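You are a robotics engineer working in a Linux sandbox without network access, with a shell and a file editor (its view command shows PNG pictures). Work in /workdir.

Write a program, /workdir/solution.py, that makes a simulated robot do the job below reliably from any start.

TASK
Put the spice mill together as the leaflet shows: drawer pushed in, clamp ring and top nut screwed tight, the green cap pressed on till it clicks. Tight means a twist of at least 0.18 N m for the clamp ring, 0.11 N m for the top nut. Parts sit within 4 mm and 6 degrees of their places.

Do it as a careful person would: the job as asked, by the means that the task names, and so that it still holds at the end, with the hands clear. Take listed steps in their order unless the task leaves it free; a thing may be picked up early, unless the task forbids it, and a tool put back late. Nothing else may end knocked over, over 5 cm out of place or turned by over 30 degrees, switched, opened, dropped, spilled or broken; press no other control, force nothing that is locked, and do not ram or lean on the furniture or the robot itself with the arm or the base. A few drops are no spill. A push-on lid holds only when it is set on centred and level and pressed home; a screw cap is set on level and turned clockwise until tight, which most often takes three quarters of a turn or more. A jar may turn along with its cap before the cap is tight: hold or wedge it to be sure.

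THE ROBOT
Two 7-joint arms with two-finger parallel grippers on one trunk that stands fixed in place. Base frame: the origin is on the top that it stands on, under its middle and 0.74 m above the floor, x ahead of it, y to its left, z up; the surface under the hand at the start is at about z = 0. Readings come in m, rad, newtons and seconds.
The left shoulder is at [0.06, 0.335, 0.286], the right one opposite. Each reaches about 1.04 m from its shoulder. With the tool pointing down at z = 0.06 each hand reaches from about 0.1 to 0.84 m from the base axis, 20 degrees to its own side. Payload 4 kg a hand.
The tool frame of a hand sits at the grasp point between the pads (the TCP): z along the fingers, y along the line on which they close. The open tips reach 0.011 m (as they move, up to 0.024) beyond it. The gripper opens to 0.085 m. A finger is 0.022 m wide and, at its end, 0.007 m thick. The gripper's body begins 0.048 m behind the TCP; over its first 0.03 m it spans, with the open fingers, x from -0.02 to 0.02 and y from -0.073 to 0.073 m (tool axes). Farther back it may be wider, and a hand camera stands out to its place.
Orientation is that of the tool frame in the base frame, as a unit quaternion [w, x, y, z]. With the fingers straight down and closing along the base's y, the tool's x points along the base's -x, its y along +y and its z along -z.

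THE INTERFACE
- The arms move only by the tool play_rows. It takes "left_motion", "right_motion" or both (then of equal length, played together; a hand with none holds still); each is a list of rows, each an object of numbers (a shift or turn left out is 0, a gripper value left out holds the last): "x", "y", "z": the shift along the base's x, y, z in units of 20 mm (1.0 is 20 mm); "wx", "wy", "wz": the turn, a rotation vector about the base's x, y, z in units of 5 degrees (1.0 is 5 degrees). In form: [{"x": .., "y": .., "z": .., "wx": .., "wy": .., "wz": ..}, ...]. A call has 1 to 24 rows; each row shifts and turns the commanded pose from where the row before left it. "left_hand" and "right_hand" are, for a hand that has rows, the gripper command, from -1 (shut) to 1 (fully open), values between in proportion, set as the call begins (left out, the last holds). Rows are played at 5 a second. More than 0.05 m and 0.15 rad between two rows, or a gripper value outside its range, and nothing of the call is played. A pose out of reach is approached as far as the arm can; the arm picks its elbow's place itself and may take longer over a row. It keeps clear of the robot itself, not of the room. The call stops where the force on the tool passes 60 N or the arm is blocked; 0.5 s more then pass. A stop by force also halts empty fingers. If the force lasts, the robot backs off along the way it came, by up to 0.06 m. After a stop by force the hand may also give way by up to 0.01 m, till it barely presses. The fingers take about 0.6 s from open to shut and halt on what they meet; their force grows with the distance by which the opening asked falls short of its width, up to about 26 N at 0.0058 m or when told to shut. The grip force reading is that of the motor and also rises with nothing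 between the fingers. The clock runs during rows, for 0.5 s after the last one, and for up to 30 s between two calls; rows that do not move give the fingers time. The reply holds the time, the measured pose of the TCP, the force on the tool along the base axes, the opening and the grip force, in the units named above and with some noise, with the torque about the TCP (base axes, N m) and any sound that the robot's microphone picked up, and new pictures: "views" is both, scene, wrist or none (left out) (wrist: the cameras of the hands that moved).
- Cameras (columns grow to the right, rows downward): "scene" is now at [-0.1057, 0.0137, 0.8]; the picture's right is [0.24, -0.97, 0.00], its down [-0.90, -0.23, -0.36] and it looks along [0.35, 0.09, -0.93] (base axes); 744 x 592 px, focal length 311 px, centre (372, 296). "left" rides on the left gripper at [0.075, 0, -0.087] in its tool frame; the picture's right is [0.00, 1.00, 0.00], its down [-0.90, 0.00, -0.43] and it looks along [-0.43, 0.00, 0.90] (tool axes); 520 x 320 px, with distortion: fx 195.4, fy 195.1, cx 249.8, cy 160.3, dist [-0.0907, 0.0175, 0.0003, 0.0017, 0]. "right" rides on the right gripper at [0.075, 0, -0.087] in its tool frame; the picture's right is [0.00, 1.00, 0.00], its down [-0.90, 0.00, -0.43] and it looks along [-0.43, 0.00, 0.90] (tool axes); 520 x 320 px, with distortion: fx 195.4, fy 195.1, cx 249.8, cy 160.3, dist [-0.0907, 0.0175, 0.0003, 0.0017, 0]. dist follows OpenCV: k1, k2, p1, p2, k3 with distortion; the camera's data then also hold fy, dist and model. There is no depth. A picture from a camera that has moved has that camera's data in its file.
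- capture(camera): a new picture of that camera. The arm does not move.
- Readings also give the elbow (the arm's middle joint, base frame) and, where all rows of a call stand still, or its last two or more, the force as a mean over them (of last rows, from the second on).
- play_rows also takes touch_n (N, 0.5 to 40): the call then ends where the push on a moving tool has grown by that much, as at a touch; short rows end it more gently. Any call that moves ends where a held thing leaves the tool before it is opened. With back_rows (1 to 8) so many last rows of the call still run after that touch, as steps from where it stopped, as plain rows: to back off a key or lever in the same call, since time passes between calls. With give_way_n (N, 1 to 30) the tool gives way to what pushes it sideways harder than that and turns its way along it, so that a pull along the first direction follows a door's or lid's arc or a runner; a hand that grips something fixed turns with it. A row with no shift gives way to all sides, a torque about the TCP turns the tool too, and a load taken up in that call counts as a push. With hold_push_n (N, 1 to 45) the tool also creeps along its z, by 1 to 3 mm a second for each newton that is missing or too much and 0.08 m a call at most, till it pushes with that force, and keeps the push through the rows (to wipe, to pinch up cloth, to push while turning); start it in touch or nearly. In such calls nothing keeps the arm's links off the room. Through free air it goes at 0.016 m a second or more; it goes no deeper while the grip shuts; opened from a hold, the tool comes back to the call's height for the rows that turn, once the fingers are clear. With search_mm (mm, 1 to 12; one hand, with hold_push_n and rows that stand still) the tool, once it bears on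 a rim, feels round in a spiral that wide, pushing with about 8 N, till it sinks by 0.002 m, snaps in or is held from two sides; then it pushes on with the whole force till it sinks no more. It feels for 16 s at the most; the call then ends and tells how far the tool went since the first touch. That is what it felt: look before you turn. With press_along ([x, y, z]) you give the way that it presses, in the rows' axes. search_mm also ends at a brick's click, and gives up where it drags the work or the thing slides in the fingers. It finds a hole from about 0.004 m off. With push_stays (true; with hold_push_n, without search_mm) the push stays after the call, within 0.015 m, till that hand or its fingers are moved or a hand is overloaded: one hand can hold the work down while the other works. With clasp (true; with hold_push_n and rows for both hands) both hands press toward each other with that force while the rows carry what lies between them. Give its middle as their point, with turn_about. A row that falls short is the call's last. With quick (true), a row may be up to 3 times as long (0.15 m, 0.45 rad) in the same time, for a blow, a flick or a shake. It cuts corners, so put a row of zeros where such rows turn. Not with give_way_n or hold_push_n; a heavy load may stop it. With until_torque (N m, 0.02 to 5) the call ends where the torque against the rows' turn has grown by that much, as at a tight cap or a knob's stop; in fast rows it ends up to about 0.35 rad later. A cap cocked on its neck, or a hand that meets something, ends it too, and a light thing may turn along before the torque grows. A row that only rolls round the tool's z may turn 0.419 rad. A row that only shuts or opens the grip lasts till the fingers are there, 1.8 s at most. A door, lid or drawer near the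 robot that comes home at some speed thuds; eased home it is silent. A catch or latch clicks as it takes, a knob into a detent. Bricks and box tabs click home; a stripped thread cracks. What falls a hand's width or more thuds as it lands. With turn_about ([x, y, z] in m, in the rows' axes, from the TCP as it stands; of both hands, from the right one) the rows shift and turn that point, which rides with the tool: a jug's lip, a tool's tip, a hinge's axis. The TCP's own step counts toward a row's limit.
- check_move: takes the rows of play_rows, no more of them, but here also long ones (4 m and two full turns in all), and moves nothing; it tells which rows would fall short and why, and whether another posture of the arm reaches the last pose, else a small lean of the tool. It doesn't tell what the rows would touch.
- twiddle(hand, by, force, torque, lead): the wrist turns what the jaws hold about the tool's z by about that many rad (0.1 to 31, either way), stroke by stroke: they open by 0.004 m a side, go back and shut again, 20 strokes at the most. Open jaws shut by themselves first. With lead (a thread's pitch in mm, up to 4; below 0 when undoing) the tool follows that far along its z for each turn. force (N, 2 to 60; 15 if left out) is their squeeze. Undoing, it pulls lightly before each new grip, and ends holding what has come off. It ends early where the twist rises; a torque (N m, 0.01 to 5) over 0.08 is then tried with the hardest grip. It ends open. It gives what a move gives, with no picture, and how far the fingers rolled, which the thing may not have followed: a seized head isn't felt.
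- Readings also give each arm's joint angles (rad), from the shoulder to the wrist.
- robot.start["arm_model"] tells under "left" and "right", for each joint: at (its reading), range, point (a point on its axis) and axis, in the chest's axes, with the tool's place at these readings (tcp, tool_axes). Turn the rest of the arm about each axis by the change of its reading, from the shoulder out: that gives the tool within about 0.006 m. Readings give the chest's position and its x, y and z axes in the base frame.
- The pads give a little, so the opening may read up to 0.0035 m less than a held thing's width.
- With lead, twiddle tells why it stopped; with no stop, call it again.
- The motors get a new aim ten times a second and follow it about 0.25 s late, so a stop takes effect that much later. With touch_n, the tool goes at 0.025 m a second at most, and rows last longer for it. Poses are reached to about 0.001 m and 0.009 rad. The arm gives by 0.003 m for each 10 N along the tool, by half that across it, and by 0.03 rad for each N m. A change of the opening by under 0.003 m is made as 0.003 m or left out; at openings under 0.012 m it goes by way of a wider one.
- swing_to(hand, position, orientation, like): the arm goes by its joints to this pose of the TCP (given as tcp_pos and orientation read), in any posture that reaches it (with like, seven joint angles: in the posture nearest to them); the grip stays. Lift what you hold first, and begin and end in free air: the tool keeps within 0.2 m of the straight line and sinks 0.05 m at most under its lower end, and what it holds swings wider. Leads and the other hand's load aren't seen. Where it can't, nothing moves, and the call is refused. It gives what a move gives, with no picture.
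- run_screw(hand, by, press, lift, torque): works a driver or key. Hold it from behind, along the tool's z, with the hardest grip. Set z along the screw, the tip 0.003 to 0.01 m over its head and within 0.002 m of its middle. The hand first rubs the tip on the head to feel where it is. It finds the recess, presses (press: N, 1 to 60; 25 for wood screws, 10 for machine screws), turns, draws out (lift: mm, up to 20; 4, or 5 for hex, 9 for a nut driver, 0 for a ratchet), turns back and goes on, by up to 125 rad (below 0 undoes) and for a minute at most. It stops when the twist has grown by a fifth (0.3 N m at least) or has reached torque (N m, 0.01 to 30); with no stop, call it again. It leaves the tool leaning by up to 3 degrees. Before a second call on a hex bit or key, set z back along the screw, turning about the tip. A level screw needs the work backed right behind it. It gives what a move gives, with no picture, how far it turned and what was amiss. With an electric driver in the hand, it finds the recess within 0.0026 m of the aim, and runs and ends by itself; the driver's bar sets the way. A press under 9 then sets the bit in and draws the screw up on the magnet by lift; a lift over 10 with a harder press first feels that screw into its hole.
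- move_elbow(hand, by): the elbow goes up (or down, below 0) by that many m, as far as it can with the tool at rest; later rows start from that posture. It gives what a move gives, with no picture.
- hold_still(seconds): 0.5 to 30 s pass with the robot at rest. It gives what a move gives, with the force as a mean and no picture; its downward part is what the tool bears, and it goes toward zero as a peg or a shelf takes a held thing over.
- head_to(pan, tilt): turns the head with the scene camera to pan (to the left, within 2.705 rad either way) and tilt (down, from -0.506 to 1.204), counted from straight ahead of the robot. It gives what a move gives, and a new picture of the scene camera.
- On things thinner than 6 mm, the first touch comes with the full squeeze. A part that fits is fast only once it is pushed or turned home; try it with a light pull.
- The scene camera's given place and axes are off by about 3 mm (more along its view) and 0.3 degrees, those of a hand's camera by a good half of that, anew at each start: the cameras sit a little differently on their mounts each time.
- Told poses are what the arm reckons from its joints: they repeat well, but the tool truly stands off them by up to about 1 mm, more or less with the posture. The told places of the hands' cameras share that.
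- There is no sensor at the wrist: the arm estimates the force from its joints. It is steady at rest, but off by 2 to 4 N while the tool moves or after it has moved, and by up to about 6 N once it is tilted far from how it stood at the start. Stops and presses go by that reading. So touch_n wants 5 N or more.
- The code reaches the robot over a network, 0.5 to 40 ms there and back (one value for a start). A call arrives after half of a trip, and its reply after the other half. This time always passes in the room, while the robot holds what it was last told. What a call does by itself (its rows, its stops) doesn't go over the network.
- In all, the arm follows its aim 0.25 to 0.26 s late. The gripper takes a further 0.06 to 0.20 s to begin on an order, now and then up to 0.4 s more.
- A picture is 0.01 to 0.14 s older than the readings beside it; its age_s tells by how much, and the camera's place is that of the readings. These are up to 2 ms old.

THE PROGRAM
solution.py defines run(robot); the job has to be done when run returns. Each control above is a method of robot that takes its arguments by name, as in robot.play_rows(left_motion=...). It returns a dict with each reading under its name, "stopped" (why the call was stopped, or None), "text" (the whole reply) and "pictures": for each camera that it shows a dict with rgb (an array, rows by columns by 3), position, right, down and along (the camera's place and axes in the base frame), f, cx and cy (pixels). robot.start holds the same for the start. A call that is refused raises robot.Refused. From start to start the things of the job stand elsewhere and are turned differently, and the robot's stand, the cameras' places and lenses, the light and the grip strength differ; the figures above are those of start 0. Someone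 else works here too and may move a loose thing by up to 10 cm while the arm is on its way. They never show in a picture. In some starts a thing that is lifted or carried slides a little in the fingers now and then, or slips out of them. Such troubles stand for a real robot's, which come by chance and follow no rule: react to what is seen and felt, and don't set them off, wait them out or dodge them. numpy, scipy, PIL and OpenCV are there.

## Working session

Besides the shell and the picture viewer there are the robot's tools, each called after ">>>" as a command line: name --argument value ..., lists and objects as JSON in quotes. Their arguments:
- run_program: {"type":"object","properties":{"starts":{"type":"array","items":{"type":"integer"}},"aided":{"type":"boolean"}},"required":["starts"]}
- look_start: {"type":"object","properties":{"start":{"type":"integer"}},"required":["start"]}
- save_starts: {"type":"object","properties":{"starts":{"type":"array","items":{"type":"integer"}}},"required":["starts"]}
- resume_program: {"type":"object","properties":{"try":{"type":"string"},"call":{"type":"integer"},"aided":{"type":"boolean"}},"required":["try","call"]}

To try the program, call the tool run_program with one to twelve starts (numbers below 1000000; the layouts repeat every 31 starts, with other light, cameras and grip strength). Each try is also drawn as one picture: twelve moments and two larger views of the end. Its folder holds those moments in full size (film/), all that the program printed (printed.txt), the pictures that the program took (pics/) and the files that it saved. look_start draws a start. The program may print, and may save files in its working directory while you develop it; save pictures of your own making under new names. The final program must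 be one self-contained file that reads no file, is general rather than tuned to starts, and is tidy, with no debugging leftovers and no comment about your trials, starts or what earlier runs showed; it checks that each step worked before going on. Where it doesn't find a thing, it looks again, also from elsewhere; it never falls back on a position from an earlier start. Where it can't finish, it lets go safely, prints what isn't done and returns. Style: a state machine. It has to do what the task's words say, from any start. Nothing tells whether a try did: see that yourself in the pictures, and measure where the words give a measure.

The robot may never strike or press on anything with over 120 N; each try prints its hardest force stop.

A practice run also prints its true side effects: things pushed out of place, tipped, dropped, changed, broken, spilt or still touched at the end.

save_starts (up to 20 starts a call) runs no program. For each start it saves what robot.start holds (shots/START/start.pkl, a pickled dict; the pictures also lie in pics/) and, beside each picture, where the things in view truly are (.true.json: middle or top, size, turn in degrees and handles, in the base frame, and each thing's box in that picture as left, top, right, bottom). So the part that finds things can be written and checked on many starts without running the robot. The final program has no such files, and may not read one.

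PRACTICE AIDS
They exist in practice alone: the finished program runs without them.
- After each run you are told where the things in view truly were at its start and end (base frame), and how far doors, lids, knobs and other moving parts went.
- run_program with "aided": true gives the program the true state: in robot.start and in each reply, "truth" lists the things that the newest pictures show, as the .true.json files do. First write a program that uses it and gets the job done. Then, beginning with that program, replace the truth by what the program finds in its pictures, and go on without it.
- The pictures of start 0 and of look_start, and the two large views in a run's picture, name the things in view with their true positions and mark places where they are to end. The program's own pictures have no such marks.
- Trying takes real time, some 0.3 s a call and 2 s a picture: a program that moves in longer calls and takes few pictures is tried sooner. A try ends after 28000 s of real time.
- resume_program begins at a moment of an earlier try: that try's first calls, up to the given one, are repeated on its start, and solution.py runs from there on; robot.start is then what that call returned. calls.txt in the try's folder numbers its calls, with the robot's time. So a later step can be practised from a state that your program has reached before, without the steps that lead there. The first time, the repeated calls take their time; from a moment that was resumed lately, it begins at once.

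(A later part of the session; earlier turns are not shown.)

View /workdir/runs/044_start25/film.png

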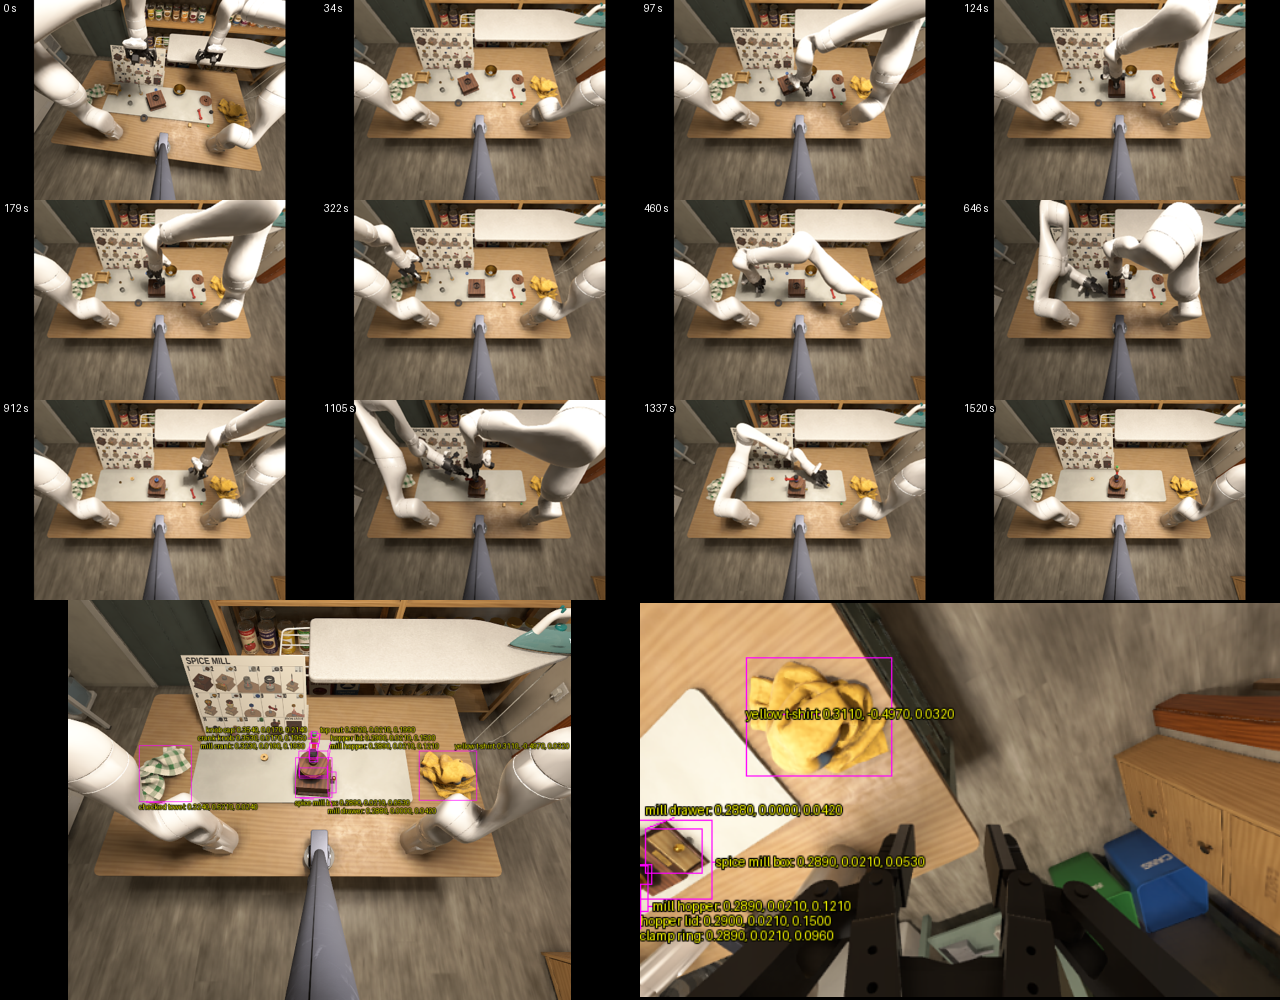

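View /workdir/runs/044_start24/film.png

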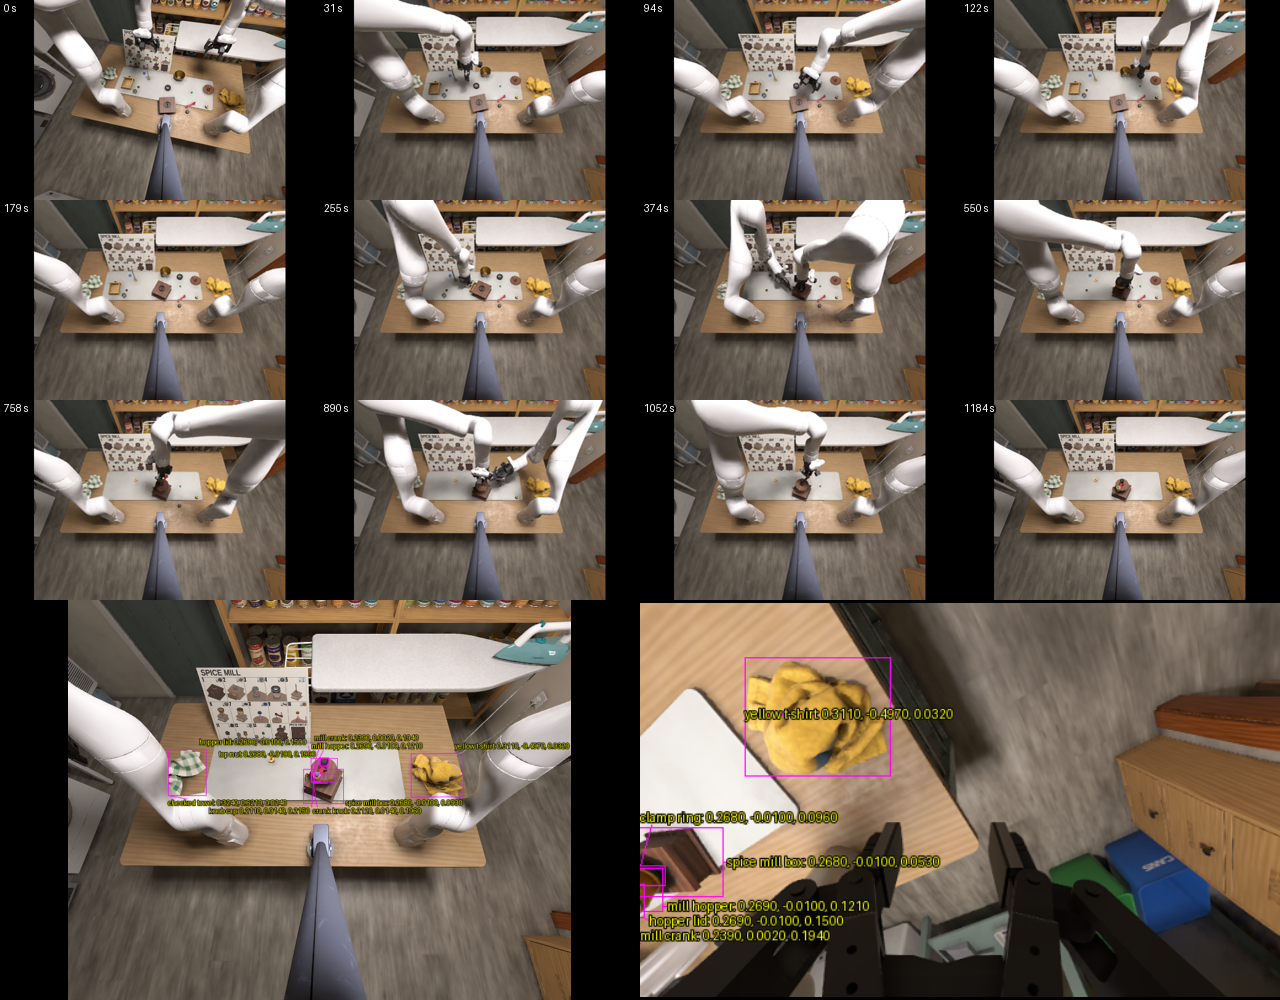

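>>> run_program --starts '[26,27]' --aided false

```text
start 26: the program ran to its end; ended at 1307 s after 478 calls; force stops 0; side effects: none; picture: runs/045_start26/film.png
truly, at the start (base frame, m): spice mill box middle [0.216, 0.106, 0.053], turned 20.0 degrees; mill drawer middle [0.298, 0.54, 0.032], turned 78.0 degrees; burr ring middle [0.234, 0.373, 0.023], turned 147.0 degrees; mill spindle middle [0.39, 0.32, 0.078], turned -90.0 degrees; mill hopper middle [0.508, 0.073, 0.029], turned 81.0 degrees; hopper lid middle [0.365, -0.198, 0.024], turned -90.0 degrees; thrust washer middle [0.452, 0.299, 0.016], turned -106.0 degrees; mill crank middle [0.223, -0.246, 0.035], turned -101.0 degrees; lock collar middle [0.335, 0.371, 0.016], turned -27.0 degrees; crank knob middle [0.172, -0.154, 0.013], turned 147.0 degrees; clamp ring middle [0.164, 0.34, 0.008], turned 104.0 degrees; top nut middle [0.191, -0.046, 0.016], turned 175.0 degrees; knob cap middle [0.208, -0.081, 0.019], turned 22.0 degrees; spice mill leaflet middle [0.58, 0.36, 0.133], turned -90.0 degrees; white work board middle [0.34, 0.17, 0.012], turned -90.0 degrees
truly, at the end (base frame, m): spice mill box middle [0.33, 0.029, 0.053], turned 179.0 degrees; mill drawer middle [0.33, 0.049, 0.042], turned 179.0 degrees; mill hopper middle [0.331, 0.028, 0.121], turned 129.0 degrees; hopper lid middle [0.33, 0.028, 0.15], turned -116.0 degrees; thrust washer middle [0.33, 0.028, 0.166], turned -104.0 degrees; mill crank middle [0.298, 0.028, 0.193], turned -179.0 degrees; lock collar middle [0.329, 0.028, 0.187], turned 64.0 degrees; crank knob middle [0.267, 0.028, 0.195], turned -107.0 degrees; clamp ring middle [0.33, 0.029, 0.096], turned -166.0 degrees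; top nut middle [0.329, 0.028, 0.199], turned -113.0 degrees; knob cap middle [0.267, 0.028, 0.215], turned 115.0 degrees; checked towel middle [0.325, 0.72, 0.024], its own corners [[0.222, 0.807, 0.005], [0.299, 0.727, 0.001], [0.443, 0.728, 0.001], [0.359, 0.612, 0.002]], 16% lying open; yellow t-shirt middle [0.31, -0.397, 0.032], its own corners (two of the hem, then the upper outer ends) [[0.315, -0.476, 0.001], [0.306, -0.404, 0.001], [0.409, -0.348, 0.001], [0.234, -0.452, 0.001]], the middle of its top edge [0.333, -0.313, 0.005], 20% lying open
Mishap (put the hopper on): stopped in row 3 (left hand): the held thing left the tool; the commanded pose is now the measured one
The mill is put together.

start 27: the program ran to its end; ended at 1185 s after 428 calls; force stops 0; side effects: none; picture: runs/045_start27/film.png
truly, at the start (base frame, m): spice mill box middle [0.339, 0.122, 0.053], turned 159.0 degrees; mill drawer middle [0.252, 0.518, 0.032], turned 92.0 degrees; burr ring middle [0.225, 0.402, 0.023], turned 119.0 degrees; mill spindle middle [0.39, 0.32, 0.078], turned -90.0 degrees; mill hopper middle [0.458, -0.032, 0.035], turned -104.0 degrees; hopper lid middle [0.365, -0.198, 0.024], turned -90.0 degrees; thrust washer middle [0.386, 0.248, 0.016], turned 19.0 degrees; mill crank middle [0.217, -0.075, 0.035], turned 163.0 degrees; lock collar middle [0.306, 0.381, 0.016], turned 60.0 degrees; crank knob middle [0.174, -0.134, 0.013], turned 91.0 degrees; clamp ring middle [0.203, 0.186, 0.02], turned 108.0 degrees; top nut middle [0.169, -0.19, 0.009], turned 51.0 degrees; knob cap middle [0.272, -0.266, 0.007], turned 81.0 degrees; spice mill leaflet middle [0.58, 0.36, 0.133], turned -90.0 degrees; white work board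 middle [0.34, 0.17, 0.012], turned -90.0 degrees; yellow t-shirt middle [0.311, -0.397, 0.032], its own corners (two of the hem, then the upper outer ends) [[0.315, -0.476, 0.001], [0.307, -0.404, 0.001], [0.409, -0.348, 0.001], [0.234, -0.452, 0.001]], the middle of its top edge [0.333, -0.313, 0.005], 20% lying open
truly, at the end (base frame, m): spice mill box middle [0.308, 0.05, 0.053], turned -95.0 degrees; mill drawer middle [0.288, 0.052, 0.042], turned -95.0 degrees; mill hopper middle [0.308, 0.05, 0.121], turned -28.0 degrees; hopper lid middle [0.308, 0.049, 0.15], turned -108.0 degrees; thrust washer middle [0.308, 0.049, 0.166], turned 99.0 degrees; mill crank middle [0.306, 0.016, 0.193], turned -95.0 degrees; crank knob middle [0.303, -0.014, 0.195], turned -111.0 degrees; clamp ring middle [0.308, 0.05, 0.096], turned 55.0 degrees; top nut middle [0.308, 0.048, 0.199], turned -173.0 degrees; knob cap middle [0.303, -0.014, 0.214], turned 178.0 degrees; checked towel middle [0.324, 0.721, 0.024], its own corners [[0.222, 0.807, 0.005], [0.299, 0.727, 0.001], [0.442, 0.729, 0.001], [0.358, 0.612, 0.002]], 16% lying open; yellow t-shirt middle [0.311, -0.397, 0.032], its own corners (two of the hem, then the upper outer ends) [[0.315, -0.476, 0.001], [0.307, -0.404, 0.001], [0.409, -0.348, 0.001], [0.234, -0.452, 0.001]], the middle of its top edge [0.333, -0.313, 0.005], 20% lying open
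The mill is put together.
```

```bash
cd /workdir; cat runs/045_start26/printed.txt runs/045_start27/printed.txt
```

```text
Mishap (put the hopper on): stopped in row 3 (left hand): the held thing left the tool; the commanded pose is now the measured one
The mill is put together.
The mill is put together.
```

View /workdir/runs/045_start26/film.png

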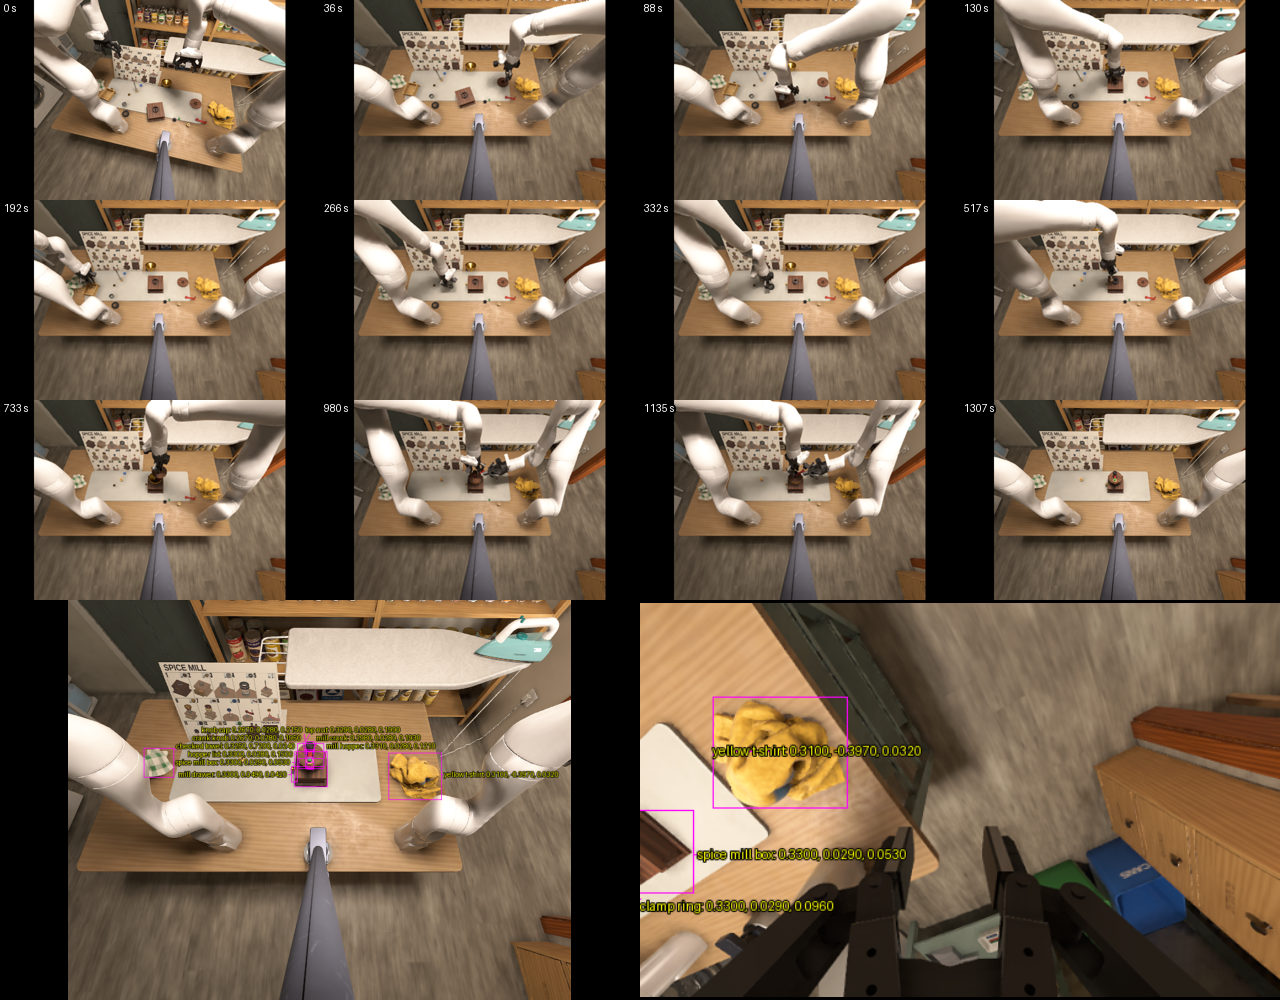

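View /workdir/runs/045_start27/film.png

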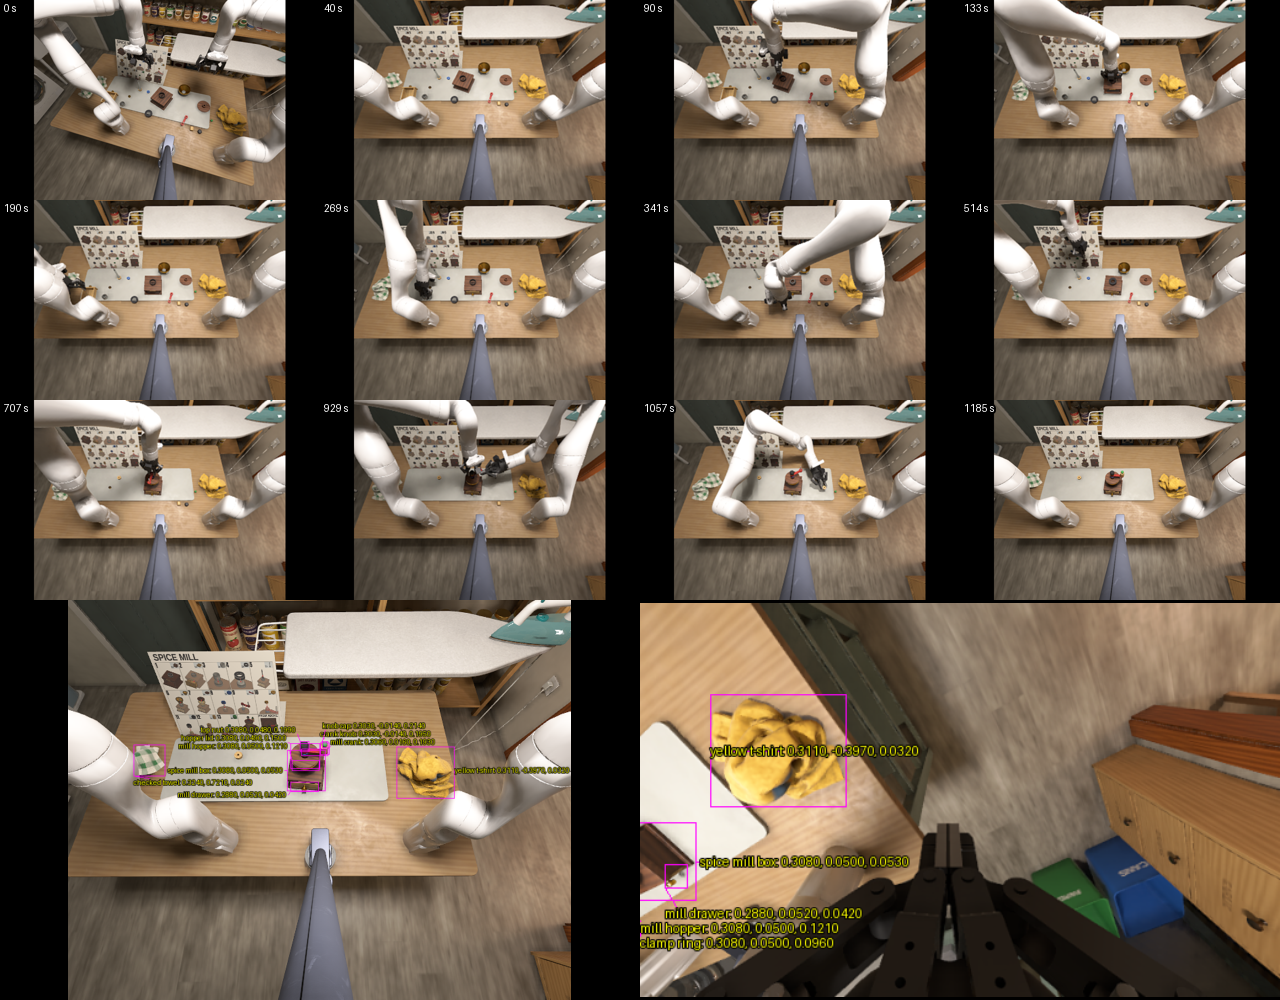

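>>> run_program --starts '[28,29]' --aided false

```text
start 28: the program ran to its end; ended at 1267 s after 470 calls; force stops 0; side effects: none; picture: runs/046_start28/film.png
truly, at the start (base frame, m): spice mill box middle [0.274, 0.102, 0.053], turned 83.0 degrees; mill drawer middle [0.307, 0.528, 0.032], turned 52.0 degrees; burr ring middle [0.159, 0.381, 0.023], turned -118.0 degrees; mill spindle middle [0.34, 0.32, 0.078], turned -90.0 degrees; mill hopper middle [0.46, -0.079, 0.029], turned 90.0 degrees; hopper lid middle [0.315, -0.198, 0.024], turned -90.0 degrees; thrust washer middle [0.387, 0.32, 0.016], turned 70.0 degrees; mill crank middle [0.158, -0.176, 0.035], turned -174.0 degrees; lock collar middle [0.274, 0.393, 0.016], turned 66.0 degrees; crank knob middle [0.284, -0.277, 0.013], turned -89.0 degrees; clamp ring middle [0.182, 0.245, 0.02], turned 80.0 degrees; top nut middle [0.135, -0.091, 0.014], turned 153.0 degrees; knob cap middle [0.216, -0.087, 0.019], turned 11.0 degrees; spice mill leaflet middle [0.53, 0.36, 0.133], turned -90.0 degrees; white work board middle [0.29, 0.17, 0.012], turned -90.0 degrees
truly, at the end (base frame, m): spice mill box middle [0.32, 0.044, 0.053], turned 180.0 degrees; mill drawer middle [0.321, 0.065, 0.042], turned 180.0 degrees; mill hopper middle [0.32, 0.045, 0.121], turned -105.0 degrees; hopper lid middle [0.319, 0.044, 0.15], turned 15.0 degrees; thrust washer middle [0.319, 0.044, 0.166], turned 56.0 degrees; mill crank middle [0.287, 0.044, 0.193], turned 180.0 degrees; lock collar middle [0.319, 0.044, 0.187], turned -23.0 degrees; crank knob middle [0.257, 0.044, 0.195], turned 14.0 degrees; clamp ring middle [0.32, 0.044, 0.096], turned 28.0 degrees; top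 nut middle [0.318, 0.044, 0.199], turned 140.0 degrees; knob cap middle [0.256, 0.045, 0.215], turned 178.0 degrees; checked towel middle [0.275, 0.72, 0.024], its own corners [[0.172, 0.807, 0.005], [0.249, 0.727, 0.001], [0.393, 0.728, 0.001], [0.309, 0.612, 0.002]], 16% lying open; yellow t-shirt middle [0.259, -0.398, 0.031], its own corners (two of the hem, then the upper outer ends) [[0.265, -0.476, 0.001], [0.257, -0.404, 0.001], [0.359, -0.348, 0.001], [0.184, -0.452, 0.001]], the middle of its top edge [0.283, -0.313, 0.005], 20% lying open
The mill is put together.

start 29: the program ran to its end; ended at 1278 s after 445 calls; force stops 0; side effects: none; picture: runs/046_start29/film.png
truly, at the start (base frame, m): spice mill box middle [0.272, 0.089, 0.053], turned 6.0 degrees; mill drawer middle [0.379, 0.416, 0.032], turned 11.0 degrees; burr ring middle [0.186, 0.293, 0.018], turned -133.0 degrees; mill spindle middle [0.39, 0.22, 0.078], turned -90.0 degrees; mill hopper middle [0.503, -0.23, 0.03], turned -76.0 degrees; hopper lid middle [0.365, -0.298, 0.024], turned -90.0 degrees; thrust washer middle [0.386, 0.14, 0.016], turned 69.0 degrees; mill crank middle [0.238, -0.318, 0.035], turned 60.0 degrees; lock collar middle [0.291, 0.288, 0.016], turned 171.0 degrees; crank knob middle [0.3, -0.16, 0.025], turned -56.0 degrees; clamp ring middle [0.303, 0.229, 0.02], turned 176.0 degrees; top nut middle [0.212, -0.106, 0.021], turned -143.0 degrees; knob cap middle [0.205, -0.232, 0.019], turned 102.0 degrees; spice mill leaflet middle [0.58, 0.26, 0.133], turned -90.0 degrees; white work board middle [0.34, 0.07, 0.012], turned -90.0 degrees
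truly, at the end (base frame, m): spice mill box middle [0.331, -0.009, 0.053], turned -135.0 degrees; mill drawer middle [0.315, 0.005, 0.042], turned -135.0 degrees; mill hopper middle [0.332, -0.009, 0.121], turned 31.0 degrees; hopper lid middle [0.331, -0.009, 0.15], turned -135.0 degrees; thrust washer middle [0.331, -0.009, 0.166], turned 28.0 degrees; mill crank middle [0.308, -0.032, 0.193], turned -135.0 degrees; crank knob middle [0.286, -0.053, 0.195], turned -98.0 degrees; clamp ring middle [0.331, -0.009, 0.096], turned 120.0 degrees; top nut middle [0.33, -0.01, 0.199], turned 85.0 degrees; knob cap middle [0.286, -0.054, 0.215], turned 39.0 degrees; checked towel middle [0.324, 0.621, 0.024], its own corners [[0.222, 0.707, 0.005], [0.299, 0.627, 0.001], [0.442, 0.629, 0.001], [0.358, 0.512, 0.002]], 16% lying open; yellow t-shirt middle [0.311, -0.497, 0.032], its own corners (two of the hem, then the upper outer ends) [[0.315, -0.576, 0.001], [0.307, -0.504, 0.001], [0.409, -0.448, 0.001], [0.234, -0.552, 0.001]], the middle of its top edge [0.333, -0.413, 0.005], 20% lying open
Mishap (put the hopper on): stopped in row 8 (right hand): the held thing left the tool; the commanded pose is now the measured one
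The mill is put together.
```

```bash
cd /workdir; for r in 044_start24 044_start25 045_start26 045_start27 046_start28 046_start29; do cmp solution.py runs/$r/solution.py && echo "$r same file"; done; for d in runs/0{39,40,41,42,43,44,45,46}_*; do echo "== $d"; head -c 1500 $d/printed.txt | cut -c1-170 | head -14; done; echo; grep -n "^import\|^from" solution.py; grep -n -i "open(\|pickle\|truth\|np.load\|imread\|imwrite\|start [0-9]\|trial\|TODO\|debug" solution.py; grep -n "print(" solution.py; grep -n -i "TIGHT\|torque" solution.py | head -30
```

```text
044_start24 same file
044_start25 same file
045_start26 same file
045_start27 same file
046_start28 same file
046_start29 same file
== runs/039_start20
Mishap (put the burr ring in): stopped in row 3 (right hand): the held thing left the tool; the commanded pose is now the measured one
Mishap (put the spindle in): stopped in row 7 (left hand): the held thing left the tool; the commanded pose is now the measured one
Mishap (put the spindle in): stopped in row 21 (left hand): the held thing left the tool; the commanded pose is now the measured one
Mishap (put the hopper on): stopped in row 3 (left hand): the held thing left the tool; the commanded pose is now the measured one
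Mishap (put the lock collar on): a pose was out of reach
Mishap (put the lock collar on): stopped in row 4 (right hand): the held thing left the tool; the commanded pose is now the measured one
Mishap (set the top nut on): stopped in row 13 (left hand): the held thing left the tool; the commanded pose is now the measured one
The mill is put together.
== runs/039_start21
The mill is put together.
== runs/040_start22
Mishap (stand the box ready): no grasp gets at the box
Mishap (stand the box ready): no grasp gets at the box
Mishap (stand the box ready): no grasp gets at the box
Mishap (stand the box ready): no grasp gets at the box
Mishap (recover): the left hand fell short of its goal
Mishap (stand the box ready): no grasp gets at the box
Not done: stand the box ready; put the drawer in; push the drawer home; put the burr ring in; set the clamp ring on; screw the clamp ring tight; put the spindle in; put t
== runs/040_start23
Mishap (put the hopper on): stopped in row 11 (right hand): the held thing left the tool; the commanded pose is now the measured one
Mishap (put the hopper on): stopped in row 3 (right hand): the held thing left the tool; the commanded pose is now the measured one
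Mishap (put the lid on): stopped in row 9 (right hand): the held thing left the tool; the commanded pose is now the measured one
The mill is put together.
== runs/041_*
== runs/042_*
== runs/043_start22
Mishap (put the drawer in): test drop
== runs/043_start49
Mishap (stand the box ready): a pose was out of reach
Mishap (recover): a pose was out of reach
Mishap (stand the box ready): a pose was out of reach
Mishap (recover): a pose was out of reach
Mishap (put the drawer in): test drop
== runs/044_start24
The mill is put together.
== runs/044_start25
Mishap (put the knob on): the left hand fell short of its goal
The mill is put together.
== runs/045_start26
Mishap (put the hopper on): stopped in row 3 (left hand): the held thing left the tool; the commanded pose is now the measured one
The mill is put together.
== runs/045_start27
The mill is put together.
== runs/046_start28
The mill is put together.
== runs/046_start29
Mishap (put the hopper on): stopped in row 8 (right hand): the held thing left the tool; the commanded pose is now the measured one
The mill is put together.

1:import copy
2:import functools
3:import itertools
4:import operator
5:from dataclasses import dataclass, replace
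6:from enum import Enum
8:import cv2
9:import numpy as np
10:from scipy import ndimage
11:from scipy.spatial.transform import Rotation
2740:            print('Mishap (%s): %s' % (state.value, error))
2749:            print('The hands could not be cleared: %s' % error)
2750:        print('Not done: ' + '; '.join(state.value for state in self.open))
2759:            print('The mill is put together.')
2761:            print('Unsure: ' + doubt)
1265:                        best = min(best, (total + extra + self.tightness(self.room(grasp, goal)), grasp, goal), key=by_cost)
1273:            costs.append((cost + self.tightness(self.room(grasp, pose)), grasp.opening))
1280:    def tightness(room):
1458:                    best = min(best, (cost + self.tightness(room), tool), key=by_cost)
2561:    def tighten(self, part, lead, torque):
2562:        """Screws a part down till the twist has twice reached this torque at the end of its thread."""
2566:        thread, tight = 2 * np.pi * THREAD_TRAVEL / lead, 0
2567:        while tight < 2 and part.screwed < thread + 12:
2568:            reply = self.rig.twiddle(hand, by=3 if tight else 9, force=20, torque=torque, lead=lead)
2570:            if reply['stopped'] and 'torque asked' not in reply['stopped']:
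2572:            tight = tight + 1 if reply['stopped'] else 0
2576:        if tight < 2 or part.screwed < 0.7 * thread:
2658:    TIGHTEN_CLAMP_RING = 'screw the clamp ring tight'
2666:    TIGHTEN_TOP_NUT = 'screw the top nut tight'
2689:            State.TIGHTEN_CLAMP_RING: lambda: self.tighten(self.part_of(State.CLAMP_RING), lead=2, torque=0.28),
2697:            State.TIGHTEN_TOP_NUT: lambda: self.tighten(self.part_of(State.TOP_NUT), lead=1, torque=0.17),head: cannot open 'runs/041_*/printed.txt' for reading: No such file or directory
head: cannot open 'runs/042_*/printed.txt' for reading: No such file or directory
```

View /workdir/runs/046_start28/film.png

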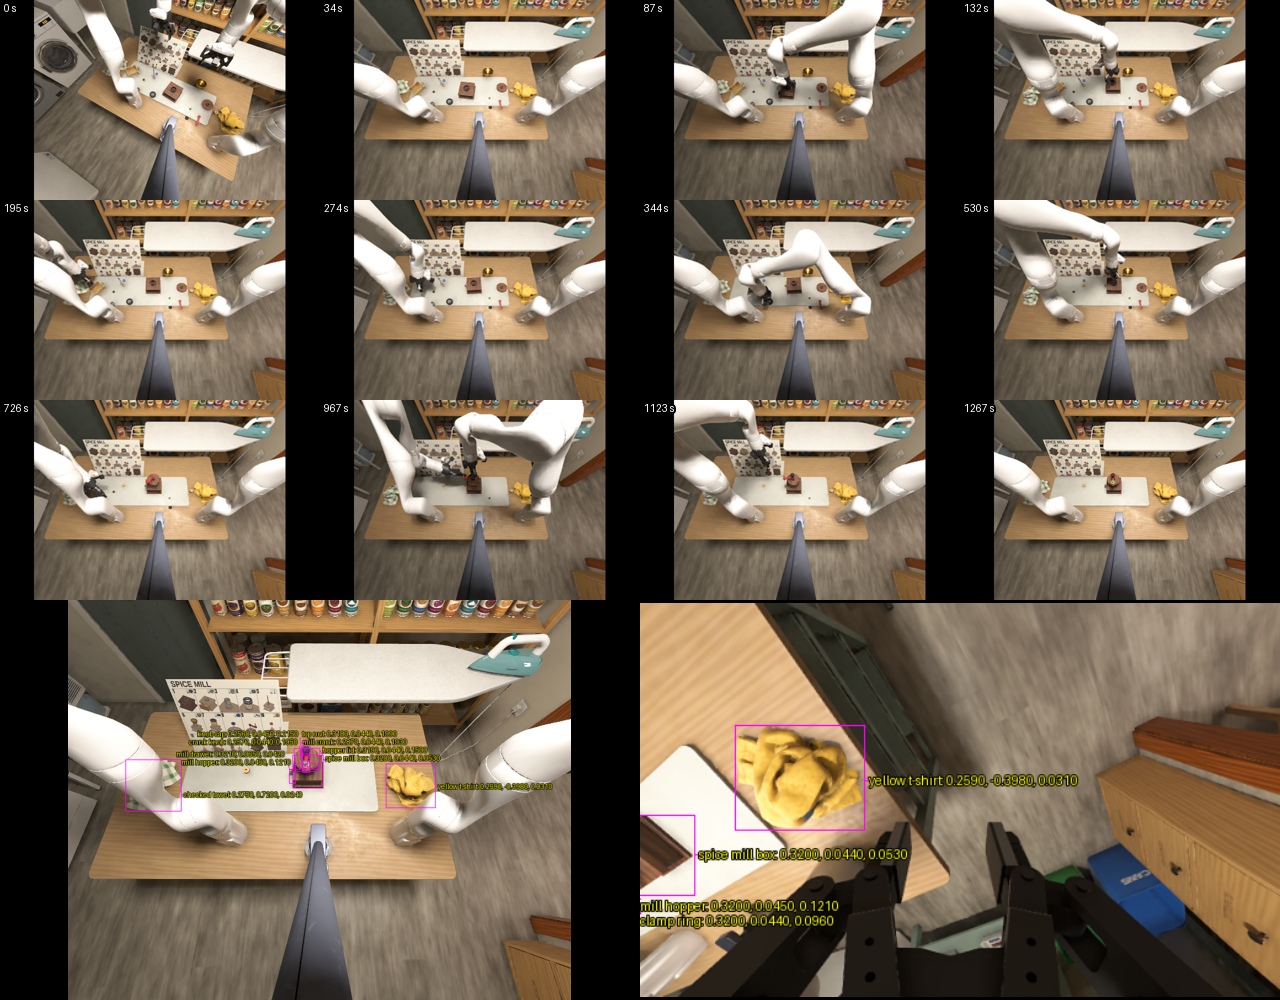

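View /workdir/runs/046_start29/film.png

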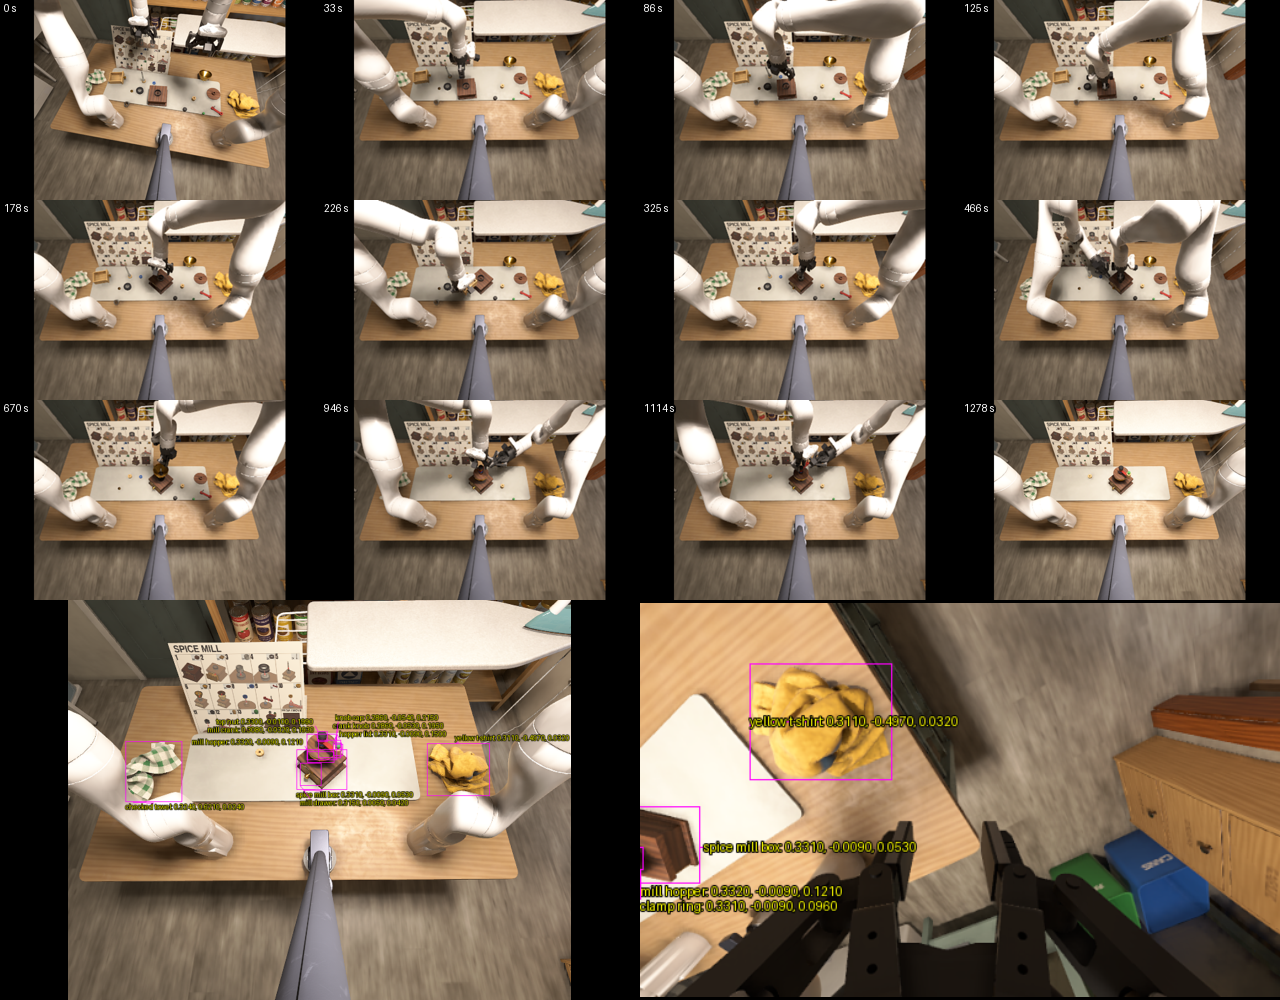

